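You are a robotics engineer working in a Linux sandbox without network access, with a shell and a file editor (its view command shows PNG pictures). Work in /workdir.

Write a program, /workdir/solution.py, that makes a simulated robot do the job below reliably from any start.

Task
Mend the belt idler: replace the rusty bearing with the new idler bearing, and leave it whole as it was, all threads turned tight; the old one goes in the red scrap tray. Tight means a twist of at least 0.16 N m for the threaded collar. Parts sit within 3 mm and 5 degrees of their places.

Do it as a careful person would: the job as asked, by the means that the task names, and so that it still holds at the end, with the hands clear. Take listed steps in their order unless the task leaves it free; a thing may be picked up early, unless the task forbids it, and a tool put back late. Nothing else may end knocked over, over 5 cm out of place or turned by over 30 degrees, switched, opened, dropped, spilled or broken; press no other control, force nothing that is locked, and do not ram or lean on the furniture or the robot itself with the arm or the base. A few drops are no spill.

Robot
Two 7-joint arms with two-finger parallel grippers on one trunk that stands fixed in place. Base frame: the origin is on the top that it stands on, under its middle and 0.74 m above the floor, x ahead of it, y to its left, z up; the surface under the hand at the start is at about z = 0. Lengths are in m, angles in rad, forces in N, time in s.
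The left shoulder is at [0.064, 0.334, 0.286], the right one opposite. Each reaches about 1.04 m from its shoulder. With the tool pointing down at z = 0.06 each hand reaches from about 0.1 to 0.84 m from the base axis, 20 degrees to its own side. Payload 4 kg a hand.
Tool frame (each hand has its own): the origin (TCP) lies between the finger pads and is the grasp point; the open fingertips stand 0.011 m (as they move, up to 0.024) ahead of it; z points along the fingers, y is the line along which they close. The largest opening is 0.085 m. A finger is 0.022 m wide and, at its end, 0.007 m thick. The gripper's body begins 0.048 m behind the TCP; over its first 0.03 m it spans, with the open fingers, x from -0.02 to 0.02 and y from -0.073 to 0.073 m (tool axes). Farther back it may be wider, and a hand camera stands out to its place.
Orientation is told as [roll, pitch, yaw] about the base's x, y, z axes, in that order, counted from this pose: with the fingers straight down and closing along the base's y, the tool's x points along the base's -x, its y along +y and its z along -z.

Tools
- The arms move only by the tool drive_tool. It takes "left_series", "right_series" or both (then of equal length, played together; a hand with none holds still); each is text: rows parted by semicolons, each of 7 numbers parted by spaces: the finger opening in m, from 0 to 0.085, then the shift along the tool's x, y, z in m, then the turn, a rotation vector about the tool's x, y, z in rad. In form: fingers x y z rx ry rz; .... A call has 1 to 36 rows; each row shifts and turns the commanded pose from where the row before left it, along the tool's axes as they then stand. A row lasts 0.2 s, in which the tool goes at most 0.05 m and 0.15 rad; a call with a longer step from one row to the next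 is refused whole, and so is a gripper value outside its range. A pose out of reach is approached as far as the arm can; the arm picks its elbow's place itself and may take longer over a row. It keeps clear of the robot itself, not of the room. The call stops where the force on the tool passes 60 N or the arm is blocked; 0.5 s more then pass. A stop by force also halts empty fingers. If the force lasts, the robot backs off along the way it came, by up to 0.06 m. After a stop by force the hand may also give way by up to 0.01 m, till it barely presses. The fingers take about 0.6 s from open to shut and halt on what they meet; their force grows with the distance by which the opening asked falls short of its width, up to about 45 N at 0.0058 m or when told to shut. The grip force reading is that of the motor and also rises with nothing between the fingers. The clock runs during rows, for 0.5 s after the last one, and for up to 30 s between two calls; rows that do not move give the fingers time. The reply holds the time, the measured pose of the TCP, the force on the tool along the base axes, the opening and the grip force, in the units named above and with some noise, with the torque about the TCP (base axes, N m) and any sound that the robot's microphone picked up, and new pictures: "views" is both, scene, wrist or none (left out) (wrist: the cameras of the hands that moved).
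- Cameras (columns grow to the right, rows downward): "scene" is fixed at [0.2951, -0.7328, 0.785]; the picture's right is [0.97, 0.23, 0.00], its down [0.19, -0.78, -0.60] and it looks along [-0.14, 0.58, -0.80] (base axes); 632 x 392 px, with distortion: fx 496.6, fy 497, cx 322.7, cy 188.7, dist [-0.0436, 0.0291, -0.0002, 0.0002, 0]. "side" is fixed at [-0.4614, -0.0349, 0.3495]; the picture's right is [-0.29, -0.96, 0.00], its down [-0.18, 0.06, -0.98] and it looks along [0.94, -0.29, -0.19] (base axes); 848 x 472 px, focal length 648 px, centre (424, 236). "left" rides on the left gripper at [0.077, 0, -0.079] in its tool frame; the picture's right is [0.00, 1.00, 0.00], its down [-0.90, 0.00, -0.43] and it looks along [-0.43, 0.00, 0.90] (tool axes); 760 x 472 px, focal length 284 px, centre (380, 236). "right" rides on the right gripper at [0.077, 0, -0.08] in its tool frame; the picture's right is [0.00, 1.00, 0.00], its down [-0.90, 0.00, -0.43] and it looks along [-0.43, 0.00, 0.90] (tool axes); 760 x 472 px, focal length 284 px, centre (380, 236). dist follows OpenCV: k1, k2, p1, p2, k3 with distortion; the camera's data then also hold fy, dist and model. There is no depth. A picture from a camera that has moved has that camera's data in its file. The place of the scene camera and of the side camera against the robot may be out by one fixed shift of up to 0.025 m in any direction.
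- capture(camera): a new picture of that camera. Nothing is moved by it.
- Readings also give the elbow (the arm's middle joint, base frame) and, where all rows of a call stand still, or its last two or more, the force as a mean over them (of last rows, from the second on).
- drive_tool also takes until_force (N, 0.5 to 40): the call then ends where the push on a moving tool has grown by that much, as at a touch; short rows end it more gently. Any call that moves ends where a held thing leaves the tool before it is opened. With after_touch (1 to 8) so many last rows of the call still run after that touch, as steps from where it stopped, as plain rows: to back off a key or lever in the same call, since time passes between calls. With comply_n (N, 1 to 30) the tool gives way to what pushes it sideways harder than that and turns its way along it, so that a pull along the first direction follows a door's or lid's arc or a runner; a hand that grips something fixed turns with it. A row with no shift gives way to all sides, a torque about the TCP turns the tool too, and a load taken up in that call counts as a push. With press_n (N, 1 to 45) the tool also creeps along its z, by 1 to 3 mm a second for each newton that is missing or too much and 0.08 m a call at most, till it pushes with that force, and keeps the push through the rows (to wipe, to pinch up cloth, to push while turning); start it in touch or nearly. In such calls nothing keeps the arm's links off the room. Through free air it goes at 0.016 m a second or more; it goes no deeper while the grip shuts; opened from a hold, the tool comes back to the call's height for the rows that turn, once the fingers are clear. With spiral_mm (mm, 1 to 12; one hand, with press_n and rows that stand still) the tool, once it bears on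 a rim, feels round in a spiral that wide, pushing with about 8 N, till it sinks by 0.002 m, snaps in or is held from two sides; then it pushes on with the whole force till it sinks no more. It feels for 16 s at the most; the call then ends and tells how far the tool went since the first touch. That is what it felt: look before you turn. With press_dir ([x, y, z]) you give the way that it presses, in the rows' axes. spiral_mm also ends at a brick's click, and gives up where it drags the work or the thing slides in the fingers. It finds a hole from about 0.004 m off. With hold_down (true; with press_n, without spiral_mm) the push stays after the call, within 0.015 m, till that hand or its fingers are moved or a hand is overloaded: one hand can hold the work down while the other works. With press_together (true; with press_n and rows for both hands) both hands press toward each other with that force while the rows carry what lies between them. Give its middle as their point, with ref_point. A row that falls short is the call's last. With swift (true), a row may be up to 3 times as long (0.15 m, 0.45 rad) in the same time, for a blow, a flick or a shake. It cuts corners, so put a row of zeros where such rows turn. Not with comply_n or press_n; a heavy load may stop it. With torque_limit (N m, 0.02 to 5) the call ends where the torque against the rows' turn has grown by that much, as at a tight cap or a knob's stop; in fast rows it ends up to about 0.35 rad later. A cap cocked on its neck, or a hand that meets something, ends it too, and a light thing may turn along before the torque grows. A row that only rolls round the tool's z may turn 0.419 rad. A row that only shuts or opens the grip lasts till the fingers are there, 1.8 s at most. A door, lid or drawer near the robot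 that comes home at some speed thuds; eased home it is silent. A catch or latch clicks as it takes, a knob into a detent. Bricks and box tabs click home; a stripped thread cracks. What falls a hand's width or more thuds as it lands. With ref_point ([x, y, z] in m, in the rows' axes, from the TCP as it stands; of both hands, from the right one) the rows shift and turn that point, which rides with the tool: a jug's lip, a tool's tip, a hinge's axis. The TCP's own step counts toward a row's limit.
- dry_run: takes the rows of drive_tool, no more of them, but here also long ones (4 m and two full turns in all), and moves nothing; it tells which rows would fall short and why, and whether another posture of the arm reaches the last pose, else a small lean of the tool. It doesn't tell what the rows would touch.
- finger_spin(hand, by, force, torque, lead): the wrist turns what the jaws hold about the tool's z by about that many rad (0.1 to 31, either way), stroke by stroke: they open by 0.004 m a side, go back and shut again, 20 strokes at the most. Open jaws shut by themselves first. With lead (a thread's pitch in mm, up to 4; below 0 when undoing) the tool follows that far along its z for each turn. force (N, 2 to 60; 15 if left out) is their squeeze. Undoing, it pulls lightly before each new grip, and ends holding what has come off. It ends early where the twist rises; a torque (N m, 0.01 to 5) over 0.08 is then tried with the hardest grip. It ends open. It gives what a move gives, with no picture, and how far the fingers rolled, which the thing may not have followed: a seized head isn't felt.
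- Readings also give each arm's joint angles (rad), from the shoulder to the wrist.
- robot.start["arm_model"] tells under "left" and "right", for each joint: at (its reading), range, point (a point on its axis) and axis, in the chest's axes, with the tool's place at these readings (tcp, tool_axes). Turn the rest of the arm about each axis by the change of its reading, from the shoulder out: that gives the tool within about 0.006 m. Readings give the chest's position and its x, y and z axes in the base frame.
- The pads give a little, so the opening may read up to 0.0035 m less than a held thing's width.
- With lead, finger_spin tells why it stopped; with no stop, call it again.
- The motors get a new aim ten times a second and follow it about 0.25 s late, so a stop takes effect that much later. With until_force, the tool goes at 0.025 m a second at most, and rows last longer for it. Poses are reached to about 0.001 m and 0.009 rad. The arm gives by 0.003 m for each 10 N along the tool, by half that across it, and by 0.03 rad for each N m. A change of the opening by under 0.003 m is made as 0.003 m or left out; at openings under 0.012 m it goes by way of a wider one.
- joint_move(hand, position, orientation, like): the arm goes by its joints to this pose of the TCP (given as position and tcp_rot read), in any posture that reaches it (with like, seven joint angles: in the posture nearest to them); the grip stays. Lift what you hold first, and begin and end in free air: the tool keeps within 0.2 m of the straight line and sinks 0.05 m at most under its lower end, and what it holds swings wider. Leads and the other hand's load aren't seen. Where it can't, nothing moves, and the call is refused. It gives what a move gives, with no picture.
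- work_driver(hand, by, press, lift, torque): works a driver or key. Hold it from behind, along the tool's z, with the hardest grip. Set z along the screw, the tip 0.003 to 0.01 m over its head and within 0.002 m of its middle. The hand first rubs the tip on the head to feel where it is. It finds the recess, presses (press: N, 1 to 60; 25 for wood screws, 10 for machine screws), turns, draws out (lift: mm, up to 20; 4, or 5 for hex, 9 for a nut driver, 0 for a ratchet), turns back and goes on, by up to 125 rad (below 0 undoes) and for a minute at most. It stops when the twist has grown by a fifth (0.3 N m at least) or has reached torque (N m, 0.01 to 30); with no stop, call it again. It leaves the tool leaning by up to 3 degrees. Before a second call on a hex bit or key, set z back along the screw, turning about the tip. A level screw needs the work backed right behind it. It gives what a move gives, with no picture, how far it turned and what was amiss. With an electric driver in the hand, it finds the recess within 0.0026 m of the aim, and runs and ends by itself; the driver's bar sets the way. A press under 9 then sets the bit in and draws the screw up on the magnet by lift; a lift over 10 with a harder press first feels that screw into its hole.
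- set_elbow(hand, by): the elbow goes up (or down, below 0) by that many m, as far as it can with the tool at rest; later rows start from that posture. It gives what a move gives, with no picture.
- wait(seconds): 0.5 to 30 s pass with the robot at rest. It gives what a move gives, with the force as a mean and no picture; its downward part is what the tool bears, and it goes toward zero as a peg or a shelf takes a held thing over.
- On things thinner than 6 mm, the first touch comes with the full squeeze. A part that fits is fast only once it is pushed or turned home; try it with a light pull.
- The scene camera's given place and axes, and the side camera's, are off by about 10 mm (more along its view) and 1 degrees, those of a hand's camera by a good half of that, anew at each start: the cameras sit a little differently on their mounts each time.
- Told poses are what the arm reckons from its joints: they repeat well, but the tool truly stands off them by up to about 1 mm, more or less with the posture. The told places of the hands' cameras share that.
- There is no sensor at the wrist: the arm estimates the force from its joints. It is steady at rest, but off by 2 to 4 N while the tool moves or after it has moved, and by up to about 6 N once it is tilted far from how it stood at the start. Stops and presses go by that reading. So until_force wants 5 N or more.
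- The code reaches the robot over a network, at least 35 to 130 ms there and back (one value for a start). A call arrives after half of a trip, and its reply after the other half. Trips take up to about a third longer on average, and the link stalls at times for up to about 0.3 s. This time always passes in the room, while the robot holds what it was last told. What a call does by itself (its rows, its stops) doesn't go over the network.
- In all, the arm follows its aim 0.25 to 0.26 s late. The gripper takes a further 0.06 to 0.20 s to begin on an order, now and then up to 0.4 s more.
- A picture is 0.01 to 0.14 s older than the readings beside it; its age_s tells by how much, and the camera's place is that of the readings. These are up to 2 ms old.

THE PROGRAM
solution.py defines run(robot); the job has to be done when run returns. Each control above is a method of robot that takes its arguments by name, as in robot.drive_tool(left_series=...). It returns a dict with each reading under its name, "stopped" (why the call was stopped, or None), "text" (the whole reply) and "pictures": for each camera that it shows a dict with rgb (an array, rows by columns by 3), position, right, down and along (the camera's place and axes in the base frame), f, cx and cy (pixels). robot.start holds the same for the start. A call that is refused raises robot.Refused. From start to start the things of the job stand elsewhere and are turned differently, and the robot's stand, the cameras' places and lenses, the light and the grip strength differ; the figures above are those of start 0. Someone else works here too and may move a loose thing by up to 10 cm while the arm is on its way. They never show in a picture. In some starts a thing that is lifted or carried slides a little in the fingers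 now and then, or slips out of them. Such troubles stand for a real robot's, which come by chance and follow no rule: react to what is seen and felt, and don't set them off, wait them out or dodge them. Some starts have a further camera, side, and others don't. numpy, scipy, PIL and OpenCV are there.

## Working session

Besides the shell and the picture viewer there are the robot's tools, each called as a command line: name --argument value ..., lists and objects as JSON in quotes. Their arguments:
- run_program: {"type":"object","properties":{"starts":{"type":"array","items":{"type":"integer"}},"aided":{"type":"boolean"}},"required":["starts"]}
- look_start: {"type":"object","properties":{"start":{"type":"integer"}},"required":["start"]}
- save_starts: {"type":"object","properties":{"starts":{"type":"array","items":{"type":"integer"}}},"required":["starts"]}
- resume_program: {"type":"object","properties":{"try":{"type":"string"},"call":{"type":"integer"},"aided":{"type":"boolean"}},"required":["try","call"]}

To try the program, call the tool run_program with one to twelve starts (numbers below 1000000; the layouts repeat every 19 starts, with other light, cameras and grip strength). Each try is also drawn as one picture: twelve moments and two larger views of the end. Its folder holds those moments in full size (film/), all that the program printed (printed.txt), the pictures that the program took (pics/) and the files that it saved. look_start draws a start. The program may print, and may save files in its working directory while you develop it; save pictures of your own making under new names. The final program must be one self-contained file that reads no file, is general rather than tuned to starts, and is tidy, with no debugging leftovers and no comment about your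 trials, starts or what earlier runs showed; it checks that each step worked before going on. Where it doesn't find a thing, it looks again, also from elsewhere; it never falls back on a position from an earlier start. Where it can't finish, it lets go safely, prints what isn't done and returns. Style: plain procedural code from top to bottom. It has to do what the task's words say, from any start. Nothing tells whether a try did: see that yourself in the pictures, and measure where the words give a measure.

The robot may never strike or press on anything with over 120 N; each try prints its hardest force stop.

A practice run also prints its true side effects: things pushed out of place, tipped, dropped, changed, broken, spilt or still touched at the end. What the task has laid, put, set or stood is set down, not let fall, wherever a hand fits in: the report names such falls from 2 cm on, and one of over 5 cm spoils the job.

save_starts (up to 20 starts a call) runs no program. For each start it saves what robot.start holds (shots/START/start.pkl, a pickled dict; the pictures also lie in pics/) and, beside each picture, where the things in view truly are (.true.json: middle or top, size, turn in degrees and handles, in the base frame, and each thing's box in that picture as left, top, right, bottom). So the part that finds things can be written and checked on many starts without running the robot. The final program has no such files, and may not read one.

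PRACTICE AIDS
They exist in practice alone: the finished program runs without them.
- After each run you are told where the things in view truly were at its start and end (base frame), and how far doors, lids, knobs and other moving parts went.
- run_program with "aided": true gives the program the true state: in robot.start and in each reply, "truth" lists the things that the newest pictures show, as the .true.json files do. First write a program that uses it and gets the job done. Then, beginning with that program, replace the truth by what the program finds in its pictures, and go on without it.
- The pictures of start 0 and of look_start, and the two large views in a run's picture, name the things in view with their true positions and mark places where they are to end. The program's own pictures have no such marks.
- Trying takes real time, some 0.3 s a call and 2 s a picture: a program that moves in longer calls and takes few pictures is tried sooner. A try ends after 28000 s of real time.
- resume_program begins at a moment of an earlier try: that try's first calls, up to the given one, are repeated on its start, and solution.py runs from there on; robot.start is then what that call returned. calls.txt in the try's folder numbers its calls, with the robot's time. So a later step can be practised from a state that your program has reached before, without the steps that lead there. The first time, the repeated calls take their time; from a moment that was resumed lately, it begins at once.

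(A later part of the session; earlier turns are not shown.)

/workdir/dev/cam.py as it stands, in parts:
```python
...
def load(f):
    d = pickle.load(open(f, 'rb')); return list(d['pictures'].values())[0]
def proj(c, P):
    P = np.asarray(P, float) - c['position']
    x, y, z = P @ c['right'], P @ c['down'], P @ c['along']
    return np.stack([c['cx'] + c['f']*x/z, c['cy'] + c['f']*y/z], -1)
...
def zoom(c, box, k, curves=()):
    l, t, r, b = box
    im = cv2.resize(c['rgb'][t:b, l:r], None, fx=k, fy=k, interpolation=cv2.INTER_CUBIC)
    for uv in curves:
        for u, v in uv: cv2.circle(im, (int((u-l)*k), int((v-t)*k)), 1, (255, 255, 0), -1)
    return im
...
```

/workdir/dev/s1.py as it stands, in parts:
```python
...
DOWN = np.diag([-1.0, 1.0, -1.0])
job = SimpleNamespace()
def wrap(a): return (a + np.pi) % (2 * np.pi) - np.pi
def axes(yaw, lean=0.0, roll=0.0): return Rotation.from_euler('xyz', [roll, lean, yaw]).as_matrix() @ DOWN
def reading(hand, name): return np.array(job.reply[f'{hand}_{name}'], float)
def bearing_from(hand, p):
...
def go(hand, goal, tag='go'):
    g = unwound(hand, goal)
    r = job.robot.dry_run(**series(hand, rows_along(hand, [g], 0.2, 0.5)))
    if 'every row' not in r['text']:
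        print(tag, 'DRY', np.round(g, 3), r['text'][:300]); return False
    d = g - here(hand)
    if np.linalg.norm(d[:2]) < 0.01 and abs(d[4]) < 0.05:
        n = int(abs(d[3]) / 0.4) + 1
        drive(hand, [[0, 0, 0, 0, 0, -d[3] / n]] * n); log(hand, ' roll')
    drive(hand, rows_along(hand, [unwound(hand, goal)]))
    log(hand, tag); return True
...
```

```bash
cd /workdir; python3 - <<'E'
s=open('dev/s1.py').read()
s=s.replace("job = SimpleNamespace()","job = SimpleNamespace()\nimport builtins\ndef print(*a):\n    with open('log.txt', 'a') as f: builtins.print(*a, file=f)")
s=s.replace("if np.linalg.norm(d[:2]) < 0.01 and abs(d[4]) < 0.05:","if False:")
open('dev/s1.py','w').write(s)
E
cp dev/s1.py solution.py; python3 - <<'E'
import pickle,cv2,numpy as np
from PIL import Image
ims=[]
for s in (19,22,24):
    d=pickle.load(open(f'/workdir/runs/015_start{s}/data.pkl','rb'))
    for k in ('sv0_left','sv1_left','sv1_right','cal0'):
        ims.append(cv2.resize(cv2.imdecode(d['pics'][k]['rgb'],1),None,fx=.6,fy=.6,interpolation=cv2.INTER_AREA))
Image.fromarray(np.vstack([np.hstack(ims[i:i+4]) for i in range(0,12,4)])).save('/workdir/view/m1.png')
E
```

```text
(no output)
```

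run_program --starts '[29,30,31,32,33,34,35,36,37]' --aided true

```text
start 29: the program ran to its end; ended at 53 s after 60 calls; force stops 0; side effects: none; picture: runs/016_start29/film.png
truly, at the start (base frame, m): idler bearing middle [0.328, 0.054, 0.008], turned 138.0 degrees; idler pulley middle [0.18, 0.06, 0.064], turned -90.0 degrees; idler bearing middle [0.18, 0.06, 0.08], turned -90.0 degrees; threaded collar middle [0.18, 0.06, 0.095], turned -90.0 degrees; grease cap middle [0.18, 0.06, 0.111], turned -90.0 degrees; red scrap tray top [0.316, -0.126, 0.004], turned -85.0 degrees; leaflet middle [0.501, -0.012, 0.133], turned -88.0 degrees; scrap tray middle [0.316, -0.126, 0.014], turned -85.0 degrees
truly, at the end (base frame, m): idler bearing middle [0.328, 0.054, 0.008], turned 138.0 degrees; idler pulley middle [0.18, 0.06, 0.064], turned -90.0 degrees; idler bearing middle [0.18, 0.06, 0.08], turned -90.0 degrees; threaded collar middle [0.18, 0.06, 0.095], turned -90.0 degrees; grease cap middle [0.18, 0.06, 0.111], turned -90.0 degrees; red scrap tray top [0.316, -0.126, 0.004], turned -85.0 degrees; scrap tray middle [0.316, -0.126, 0.014], turned -85.0 degrees; leaflet middle [0.501, -0.012, 0.133], turned -88.0 degrees

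start 30: the program ran to its end; ended at 54 s after 56 calls; force stops 0; side effects: none; picture: runs/016_start30/film.png
truly, at the start (base frame, m): idler bearing middle [0.306, -0.261, 0.008], turned 138.0 degrees; idler pulley middle [0.226, -0.255, 0.064], turned -45.0 degrees; idler bearing middle [0.226, -0.255, 0.08], turned -45.0 degrees; threaded collar middle [0.226, -0.255, 0.095], turned -45.0 degrees; grease cap middle [0.226, -0.255, 0.111], turned -45.0 degrees; red scrap tray top [0.365, -0.424, 0.004], turned 24.0 degrees; leaflet middle [0.397, -0.033, 0.133], turned -55.0 degrees; scrap tray middle [0.365, -0.424, 0.014], turned 24.0 degrees
truly, at the end (base frame, m): idler bearing middle [0.306, -0.261, 0.008], turned 138.0 degrees; idler pulley middle [0.226, -0.255, 0.064], turned -45.0 degrees; idler bearing middle [0.226, -0.255, 0.08], turned -45.0 degrees; threaded collar middle [0.226, -0.255, 0.095], turned -45.0 degrees; grease cap middle [0.226, -0.255, 0.111], turned -45.0 degrees; red scrap tray top [0.365, -0.424, 0.004], turned 24.0 degrees; scrap tray middle [0.365, -0.424, 0.014], turned 24.0 degrees; leaflet middle [0.397, -0.033, 0.133], turned -55.0 degrees

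start 31: the program ran to its end; ended at 50 s after 56 calls; force stops 0; side effects: none; picture: runs/016_start31/film.png
truly, at the start (base frame, m): idler bearing middle [0.108, -0.093, 0.008], turned -114.0 degrees; idler pulley middle [0.18, -0.04, 0.064], turned -90.0 degrees; idler bearing middle [0.18, -0.04, 0.08], turned -90.0 degrees; threaded collar middle [0.18, -0.04, 0.095], turned -90.0 degrees; grease cap middle [0.18, -0.04, 0.111], turned -90.0 degrees; red scrap tray top [0.3, -0.082, 0.004], turned 55.0 degrees; leaflet middle [0.509, -0.069, 0.133], turned -89.0 degrees; scrap tray middle [0.3, -0.082, 0.014], turned 55.0 degrees
truly, at the end (base frame, m): idler bearing middle [0.108, -0.093, 0.008], turned -114.0 degrees; idler pulley middle [0.18, -0.04, 0.064], turned -90.0 degrees; idler bearing middle [0.18, -0.04, 0.08], turned -90.0 degrees; threaded collar middle [0.18, -0.04, 0.095], turned -90.0 degrees; grease cap middle [0.18, -0.04, 0.111], turned -90.0 degrees; red scrap tray top [0.3, -0.082, 0.004], turned 55.0 degrees; scrap tray middle [0.3, -0.082, 0.014], turned 55.0 degrees; leaflet middle [0.509, -0.069, 0.133], turned -89.0 degrees

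start 32: the program ran to its end; ended at 52 s after 56 calls; force stops 0; side effects: none; picture: runs/016_start32/film.png
truly, at the start (base frame, m): idler bearing middle [0.212, 0.03, 0.008], turned 80.0 degrees; idler pulley middle [0.18, 0.06, 0.064], turned -90.0 degrees; idler bearing middle [0.18, 0.06, 0.08], turned -90.0 degrees; threaded collar middle [0.18, 0.06, 0.095], turned -90.0 degrees; grease cap middle [0.18, 0.06, 0.111], turned -90.0 degrees; red scrap tray top [0.305, -0.131, 0.004], turned 100.0 degrees; leaflet middle [0.494, 0.049, 0.133], turned -92.0 degrees; scrap tray middle [0.305, -0.131, 0.014], turned 100.0 degrees
truly, at the end (base frame, m): idler bearing middle [0.212, 0.03, 0.008], turned 80.0 degrees; idler pulley middle [0.18, 0.06, 0.064], turned -90.0 degrees; idler bearing middle [0.18, 0.06, 0.08], turned -90.0 degrees; threaded collar middle [0.18, 0.06, 0.095], turned -90.0 degrees; grease cap middle [0.18, 0.06, 0.111], turned -90.0 degrees; red scrap tray top [0.305, -0.131, 0.004], turned 100.0 degrees; scrap tray middle [0.305, -0.131, 0.014], turned 100.0 degrees; leaflet middle [0.494, 0.049, 0.133], turned -92.0 degrees

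start 33: the program ran to its end; ended at 57 s after 60 calls; force stops 0; side effects: none; picture: runs/016_start33/film.png
truly, at the start (base frame, m): idler bearing middle [0.326, -0.195, 0.008], turned -5.0 degrees; idler pulley middle [0.226, -0.255, 0.064], turned -45.0 degrees; idler bearing middle [0.226, -0.255, 0.08], turned -45.0 degrees; threaded collar middle [0.226, -0.255, 0.095], turned -45.0 degrees; grease cap middle [0.226, -0.255, 0.111], turned -45.0 degrees; red scrap tray top [0.389, -0.488, 0.004], turned -45.0 degrees; leaflet middle [0.436, -0.07, 0.133], turned -51.0 degrees; scrap tray middle [0.389, -0.488, 0.014], turned -45.0 degrees
truly, at the end (base frame, m): idler bearing middle [0.326, -0.195, 0.008], turned -5.0 degrees; idler pulley middle [0.226, -0.255, 0.064], turned -45.0 degrees; idler bearing middle [0.226, -0.255, 0.08], turned -45.0 degrees; threaded collar middle [0.226, -0.255, 0.095], turned -45.0 degrees; grease cap middle [0.226, -0.255, 0.111], turned -45.0 degrees; red scrap tray top [0.389, -0.488, 0.004], turned -45.0 degrees; scrap tray middle [0.389, -0.488, 0.014], turned -45.0 degrees; leaflet middle [0.436, -0.07, 0.133], turned -51.0 degrees

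start 34: the program ran to its end; ended at 53 s after 56 calls; force stops 0; side effects: none; picture: runs/016_start34/film.png
truly, at the start (base frame, m): idler bearing middle [0.195, -0.196, 0.008], turned -148.0 degrees; idler pulley middle [0.156, -0.184, 0.064], turned -45.0 degrees; idler bearing middle [0.156, -0.184, 0.08], turned -45.0 degrees; threaded collar middle [0.156, -0.184, 0.095], turned -45.0 degrees; grease cap middle [0.156, -0.184, 0.111], turned -45.0 degrees; rusty bearing middle [0.156, -0.184, 0.048], turned -45.0 degrees; red scrap tray top [0.318, -0.417, 0.004], turned -45.0 degrees; leaflet middle [0.366, -0.04, 0.133], turned -25.0 degrees; scrap tray middle [0.318, -0.417, 0.014], turned -45.0 degrees
truly, at the end (base frame, m): idler bearing middle [0.195, -0.196, 0.008], turned -148.0 degrees; idler pulley middle [0.156, -0.184, 0.064], turned -45.0 degrees; idler bearing middle [0.156, -0.184, 0.08], turned -45.0 degrees; threaded collar middle [0.156, -0.184, 0.095], turned -45.0 degrees; grease cap middle [0.156, -0.184, 0.111], turned -45.0 degrees; rusty bearing middle [0.156, -0.184, 0.048], turned -45.0 degrees; red scrap tray top [0.318, -0.417, 0.004], turned -45.0 degrees; scrap tray middle [0.318, -0.417, 0.014], turned -45.0 degrees; leaflet middle [0.366, -0.04, 0.133], turned -25.0 degrees

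start 35: the program ran to its end; ended at 51 s after 56 calls; force stops 0; side effects: none; picture: runs/016_start35/film.png
truly, at the start (base frame, m): idler bearing middle [0.074, 0.045, 0.008], turned -7.0 degrees; idler pulley middle [0.18, 0.06, 0.064], turned -90.0 degrees; idler bearing middle [0.18, 0.06, 0.08], turned -90.0 degrees; threaded collar middle [0.18, 0.06, 0.095], turned -90.0 degrees; grease cap middle [0.18, 0.06, 0.111], turned -90.0 degrees; rusty bearing middle [0.18, 0.06, 0.048], turned -90.0 degrees; red scrap tray top [0.246, -0.095, 0.004], turned 100.0 degrees; leaflet middle [0.496, 0.149, 0.133], turned -86.0 degrees; scrap tray middle [0.246, -0.095, 0.014], turned 100.0 degrees
truly, at the end (base frame, m): idler bearing middle [0.074, 0.045, 0.008], turned -7.0 degrees; idler pulley middle [0.18, 0.06, 0.064], turned -90.0 degrees; idler bearing middle [0.18, 0.06, 0.08], turned -90.0 degrees; threaded collar middle [0.18, 0.06, 0.095], turned -90.0 degrees; grease cap middle [0.18, 0.06, 0.111], turned -90.0 degrees; rusty bearing middle [0.18, 0.06, 0.048], turned -90.0 degrees; red scrap tray top [0.246, -0.095, 0.004], turned 100.0 degrees; scrap tray middle [0.246, -0.095, 0.014], turned 100.0 degrees; leaflet middle [0.496, 0.149, 0.133], turned -86.0 degrees

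start 36: the program ran to its end; ended at 52 s after 56 calls; force stops 0; side effects: none; picture: runs/016_start36/film.png
truly, at the start (base frame, m): idler bearing middle [0.146, 0.006, 0.008], turned -116.0 degrees; idler pulley middle [0.18, 0.06, 0.064], turned -90.0 degrees; idler bearing middle [0.18, 0.06, 0.08], turned -90.0 degrees; threaded collar middle [0.18, 0.06, 0.095], turned -90.0 degrees; grease cap middle [0.18, 0.06, 0.111], turned -90.0 degrees; red scrap tray top [0.317, -0.11, 0.004], turned 97.0 degrees; leaflet middle [0.501, 0.062, 0.133], turned -87.0 degrees; scrap tray middle [0.317, -0.11, 0.014], turned 97.0 degrees
truly, at the end (base frame, m): idler bearing middle [0.146, 0.006, 0.008], turned -116.0 degrees; idler pulley middle [0.18, 0.06, 0.064], turned -90.0 degrees; idler bearing middle [0.18, 0.06, 0.08], turned -90.0 degrees; threaded collar middle [0.18, 0.06, 0.095], turned -90.0 degrees; grease cap middle [0.18, 0.06, 0.111], turned -90.0 degrees; red scrap tray top [0.317, -0.11, 0.004], turned 97.0 degrees; scrap tray middle [0.317, -0.11, 0.014], turned 97.0 degrees; leaflet middle [0.501, 0.062, 0.133], turned -87.0 degrees

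start 37: the program ran to its end; ended at 54 s after 56 calls; force stops 0; side effects: none; picture: runs/016_start37/film.png
truly, at the start (base frame, m): idler bearing middle [0.12, -0.051, 0.008], turned 42.0 degrees; idler pulley middle [0.07, -0.11, 0.064], turned 90.0 degrees; idler bearing middle [0.07, -0.11, 0.08], turned 90.0 degrees; threaded collar middle [0.07, -0.11, 0.095], turned 90.0 degrees; grease cap middle [0.07, -0.11, 0.111], turned 90.0 degrees; red scrap tray top [0.12, 0.17, 0.004], turned 90.0 degrees
truly, at the end (base frame, m): idler bearing middle [0.12, -0.051, 0.008], turned 42.0 degrees; idler pulley middle [0.07, -0.11, 0.064], turned 90.0 degrees; idler bearing middle [0.07, -0.11, 0.08], turned 90.0 degrees; threaded collar middle [0.07, -0.11, 0.095], turned 90.0 degrees; grease cap middle [0.07, -0.11, 0.111], turned 90.0 degrees; red scrap tray top [0.12, 0.17, 0.004], turned 90.0 degrees; scrap tray middle [0.12, 0.17, 0.014], turned 90.0 degrees; leaflet middle [-0.192, -0.21, 0.133], turned 80.0 degrees
```

View /workdir/view/m1.png

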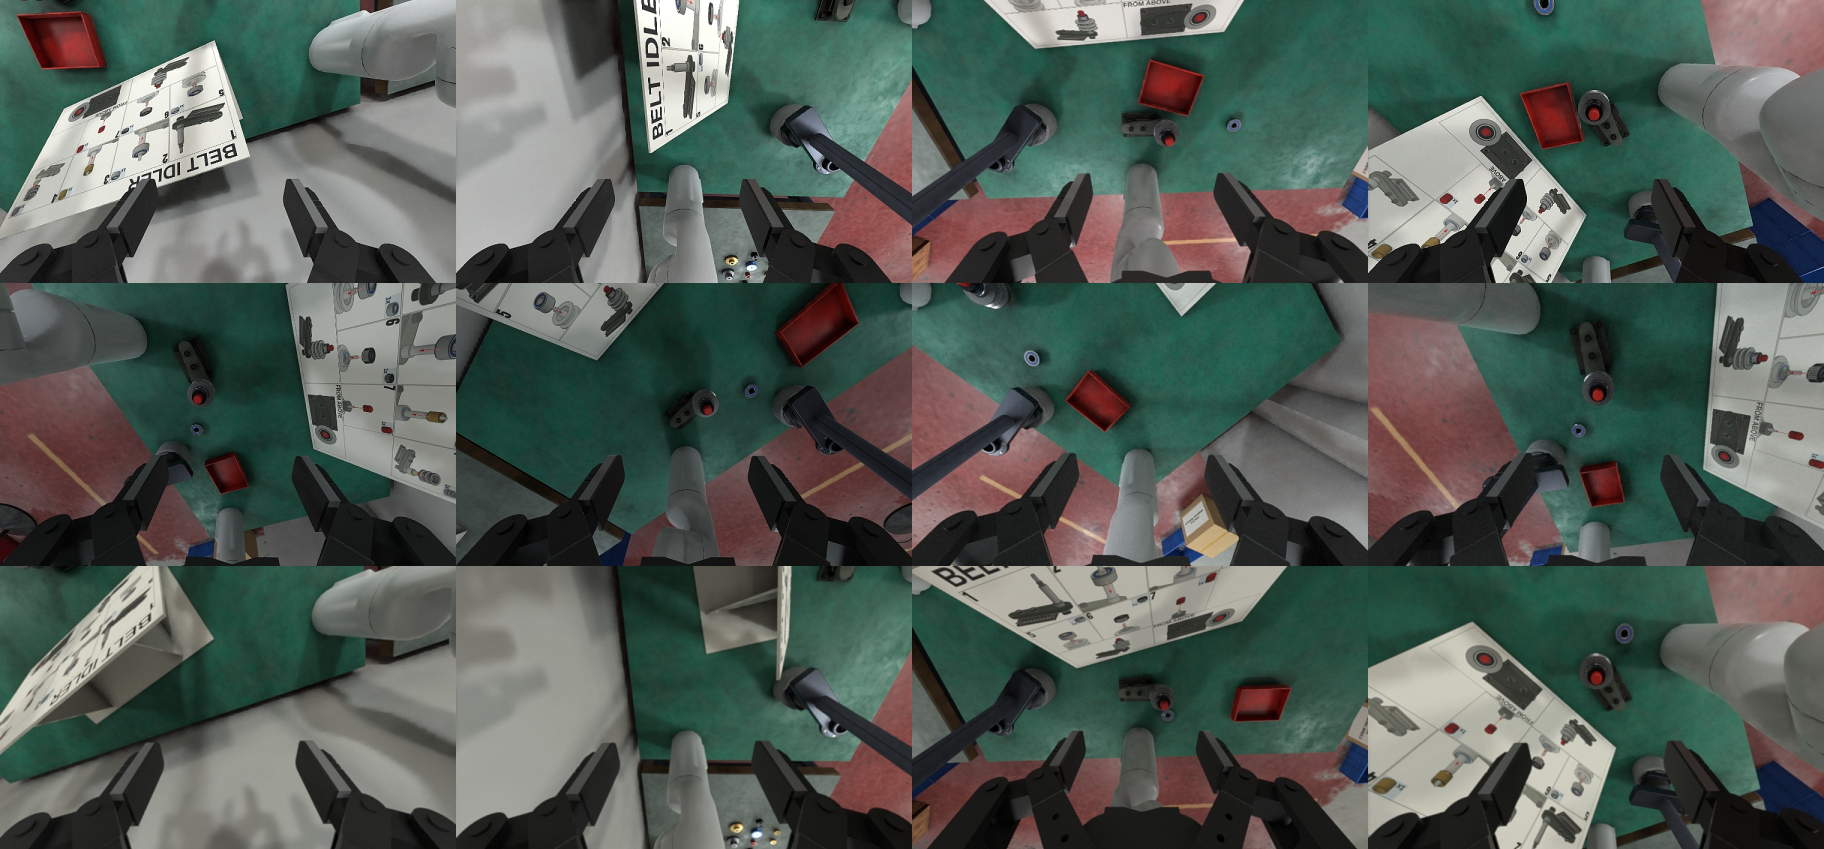

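```bash
cd /workdir; cat > dev/data.py <<'E'
import pickle, glob, cv2, numpy as np
def load_all():
    out = {}
    for f in sorted(glob.glob('/workdir/runs/01[56]_start*/data.pkl')):
        d = pickle.load(open(f, 'rb'))
        for v in d['pics'].values(): v['rgb'] = cv2.imdecode(v['rgb'], 1)
        out[int(f.split('start')[1].split('/')[0])] = d
    return out
E
python3 - <<'E'
import sys; sys.path.insert(0,'dev')
from data import *
from PIL import Image
D=load_all()
print({k:v for k,v in D[19]['pics']['cal2'].items() if k not in('rgb','truth')})
print(set(tuple(sorted(p.keys())) for d in D.values() for p in d['pics'].values()))
rows=[]
for s,d in D.items():
    row=[]
    for k,name in (('cal2','grease cap'),('cal4','grease cap'),('cal0','grease cap'),('idler bearing0','idler bearing'),('cal0','idler bearing')):
        p=d['pics'].get(k)
        t=[t for t in (p['truth'] if p else []) if t['name']==name and 'box' in t and (name!='idler bearing' or t['centre'][2]<.02)]
        if not t: row.append(np.zeros((120,120,3),np.uint8)); continue
        l,tp,r,b=t[0]['box']; c=((l+r)/2,(tp+b)/2); w=int(max(r-l,b-tp)*1.6)
        row.append(cv2.resize(cv2.getRectSubPix(p['rgb'],(w,w),c),(120,120),interpolation=cv2.INTER_CUBIC))
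    rows.append(np.hstack(row))
rows+= [np.zeros_like(rows[0])]*2
Image.fromarray(np.hstack([np.vstack(rows[i:i+7]) for i in (0,7,14)])).save('view/m1.png')
E
```

```text
{'position': array([ 0.2659, -0.1889,  0.2453]), 'right': array([ 0.8699, -0.4931, -0.0063]), 'down': array([-0.4433, -0.7875,  0.4281]), 'along': array([-0.2161, -0.3697, -0.9037]), 'f': 283.9, 'cx': 380.0, 'cy': 236.0, 'age_s': 0.022, 'pose': array([ 2.275e-01, -2.553e-01,  1.642e-01, -2.087e+00,  2.000e-03]), 'hand': 'left'}
{('age_s', 'along', 'cx', 'cy', 'dist', 'down', 'f', 'fy', 'hand', 'model', 'position', 'rgb', 'right'), ('age_s', 'along', 'cx', 'cy', 'down', 'f', 'hand', 'pose', 'position', 'rgb', 'right', 'truth'), ('age_s', 'along', 'cx', 'cy', 'down', 'f', 'hand', 'position', 'rgb', 'right')}
```

View /workdir/view/m1.png

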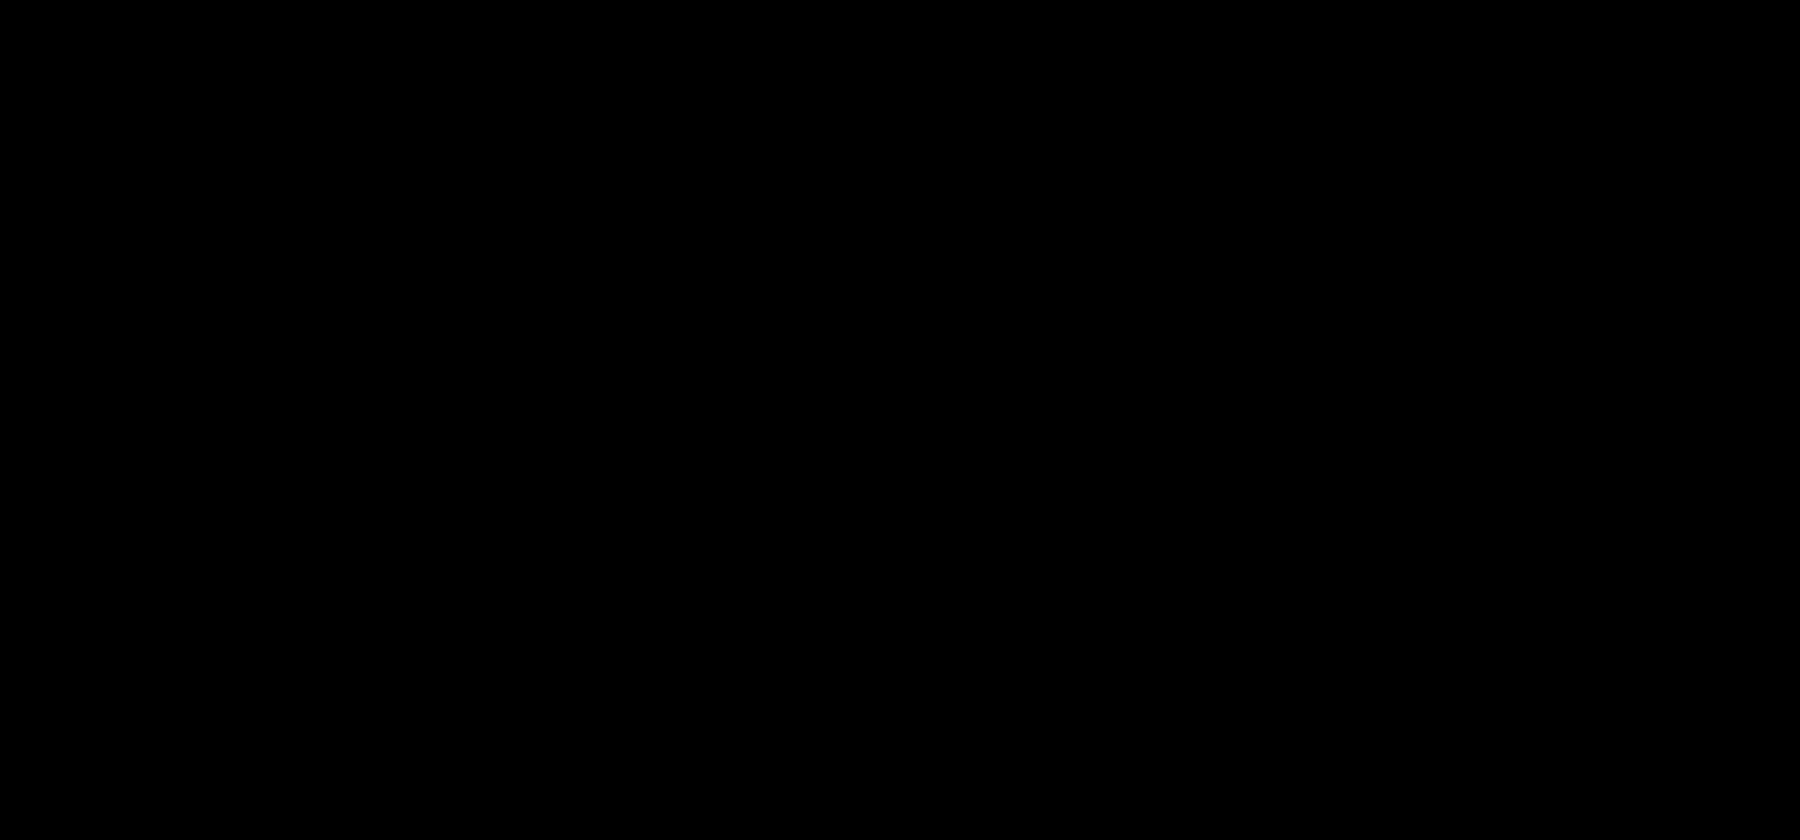

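```bash
cd /workdir; python3 - <<'E'
import sys; sys.path.insert(0,'dev')
from data import *
from cam import proj
from PIL import Image
D=load_all()
rows=[]
for s,d in D.items():
    row=[]
    for k,name,size in (('cal2','grease cap',.05),('cal4','grease cap',.05),('cal0','grease cap',.08),('idler bearing0','idler bearing',.07),('cal0','idler bearing',.07)):
        p=d['pics'].get(k)
        if not p: row.append(np.zeros((120,120,3),np.uint8)); continue
        c=np.array(d['truth'][name]['centre']); uv=proj(p,c); w=int(size*p['f']/((c-p['position'])@p['along']))
        row.append(cv2.resize(cv2.getRectSubPix(p['rgb'],(w,w),(float(uv[0]),float(uv[1]))),(120,120),interpolation=cv2.INTER_CUBIC))
    rows.append(np.hstack(row))
rows+= [np.zeros_like(rows[0])]*2
Image.fromarray(np.hstack([np.vstack(rows[i:i+7]) for i in (0,7,14)])).save('view/m1.png')
E
```

```text
(no output)
```

View /workdir/view/m1.png

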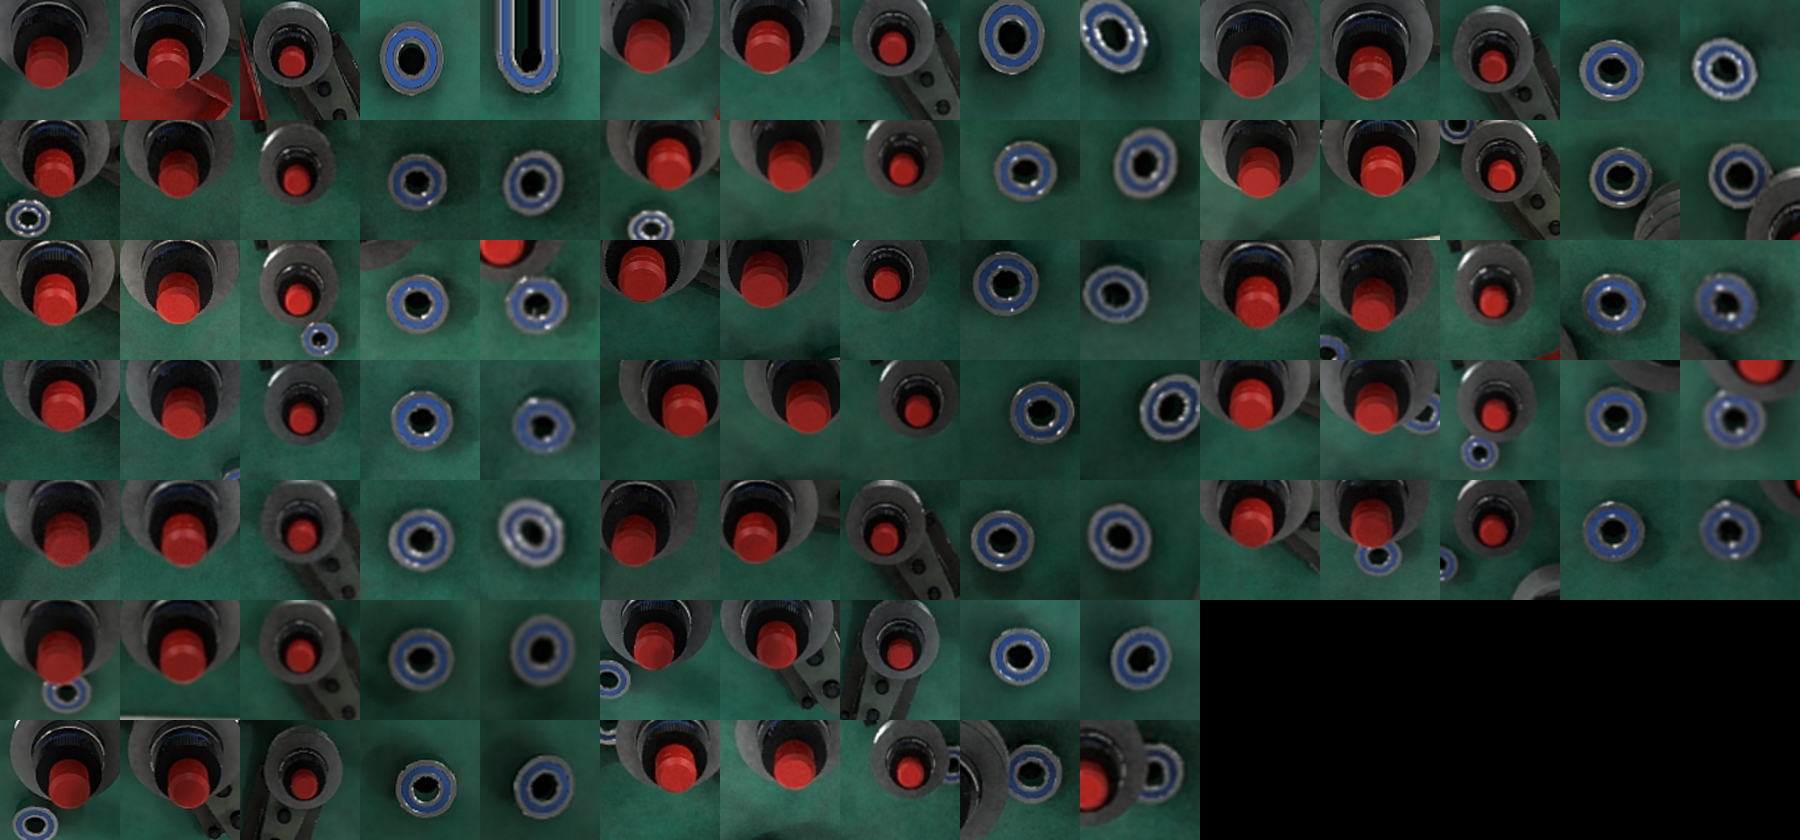

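```bash
cd /workdir; python3 - <<'E'
import sys; sys.path.insert(0,'dev')
from data import *
from cam import proj, load, circ, zoom
from PIL import Image
D=load_all()
def st(name,px):
    px=np.array(px,float); r,g,b=px.T
    f=lambda v:'%6.2f %6.2f %6.2f'%tuple(np.percentile(v,[1,50,99]))
    print('%-8s'%name,'rg',f((r-g)/(r+g+8)),'| bg',f((b-g)/(b+g+8)),'| sum',f((r+g+b)/3))
acc={k:[] for k in ('bench','cap','blue','tray','floor','white')}
for s,d in D.items():
    for k,p in d['pics'].items():
        if k.startswith('start_s'): continue
        im=cv2.GaussianBlur(p['rgb'].astype(np.float32),(0,0),1.0); r,g,b=im.transpose(2,0,1)
        rg=(r-g)/(r+g+8); bg=(b-g)/(b+g+8)
        m=cv2.erode(((rg<-.12)&(bg<.08)).astype(np.uint8),np.ones((7,7)))>0
        acc['bench']+=list(im[m][::500])
        for name,key,w,mm in (('grease cap','cap',.02,(rg>.25)),('idler bearing','blue',.03,(bg>.1)),('scrap tray','tray',.04,(rg>.2))):
            c=np.array(d['truth'][name]['centre']); z=(c-p['position'])@p['along']
            if z<.05: continue
            u,v=proj(p,c); R=w*p['f']/z
            if not(R<u<760-R and R<v<270): continue
            sl=np.s_[int(v-R):int(v+R),int(u-R):int(u+R)]
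            q=im[sl][mm[sl]]
            if len(q)>10:
                if key=='blue': q=q[np.argsort(-bg[sl][mm[sl]])[:len(q)//2]]
                acc[key].append(np.median(q,0))
        m=(rg>.08)&(rg<.35); m=cv2.erode(m.astype(np.uint8),np.ones((15,15)))>0
        acc['floor']+=list(im[m][::500])
        m=(im.min(2)>130)&(abs(rg)<.1); m=cv2.erode(m.astype(np.uint8),np.ones((15,15)))>0
        if m.sum()>500: acc['white'].append(np.median(im[m],0))
for k,v in acc.items(): st(k,v)
c=load('runs/007_start10/bare.pkl'); c2=load('runs/007_start10/rus_1.pkl'); c3=load('runs/007_start10/tray.pkl')
a=zoom(c,(20,0,420,370),2); b=zoom(c2,(100,120,500,490-18),2)
im=np.zeros((740,1600,3),np.uint8); im[:,:800]=a; im[:b.shape[0],800:]=b
Image.fromarray(im).save('view/m1.png')
E
```

```text
bench    rg  -0.43  -0.33  -0.16 | bg  -0.13  -0.09  -0.04 | sum  29.62  61.63 113.63
cap      rg   0.47   0.55   0.62 | bg  -0.10  -0.05  -0.01 | sum  38.46  57.47  81.40
blue     rg  -0.25  -0.13  -0.05 | bg   0.12   0.20   0.27 | sum  45.19  71.66 109.23
tray     rg   0.35   0.56   0.61 | bg  -0.10  -0.05  -0.00 | sum  41.69  56.53  94.32
floor    rg   0.10   0.21   0.30 | bg  -0.17  -0.01   0.02 | sum  41.86  95.07 147.48
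white    rg  -0.02  -0.00   0.02 | bg  -0.05  -0.03   0.00 | sum 140.68 175.38 233.05
```

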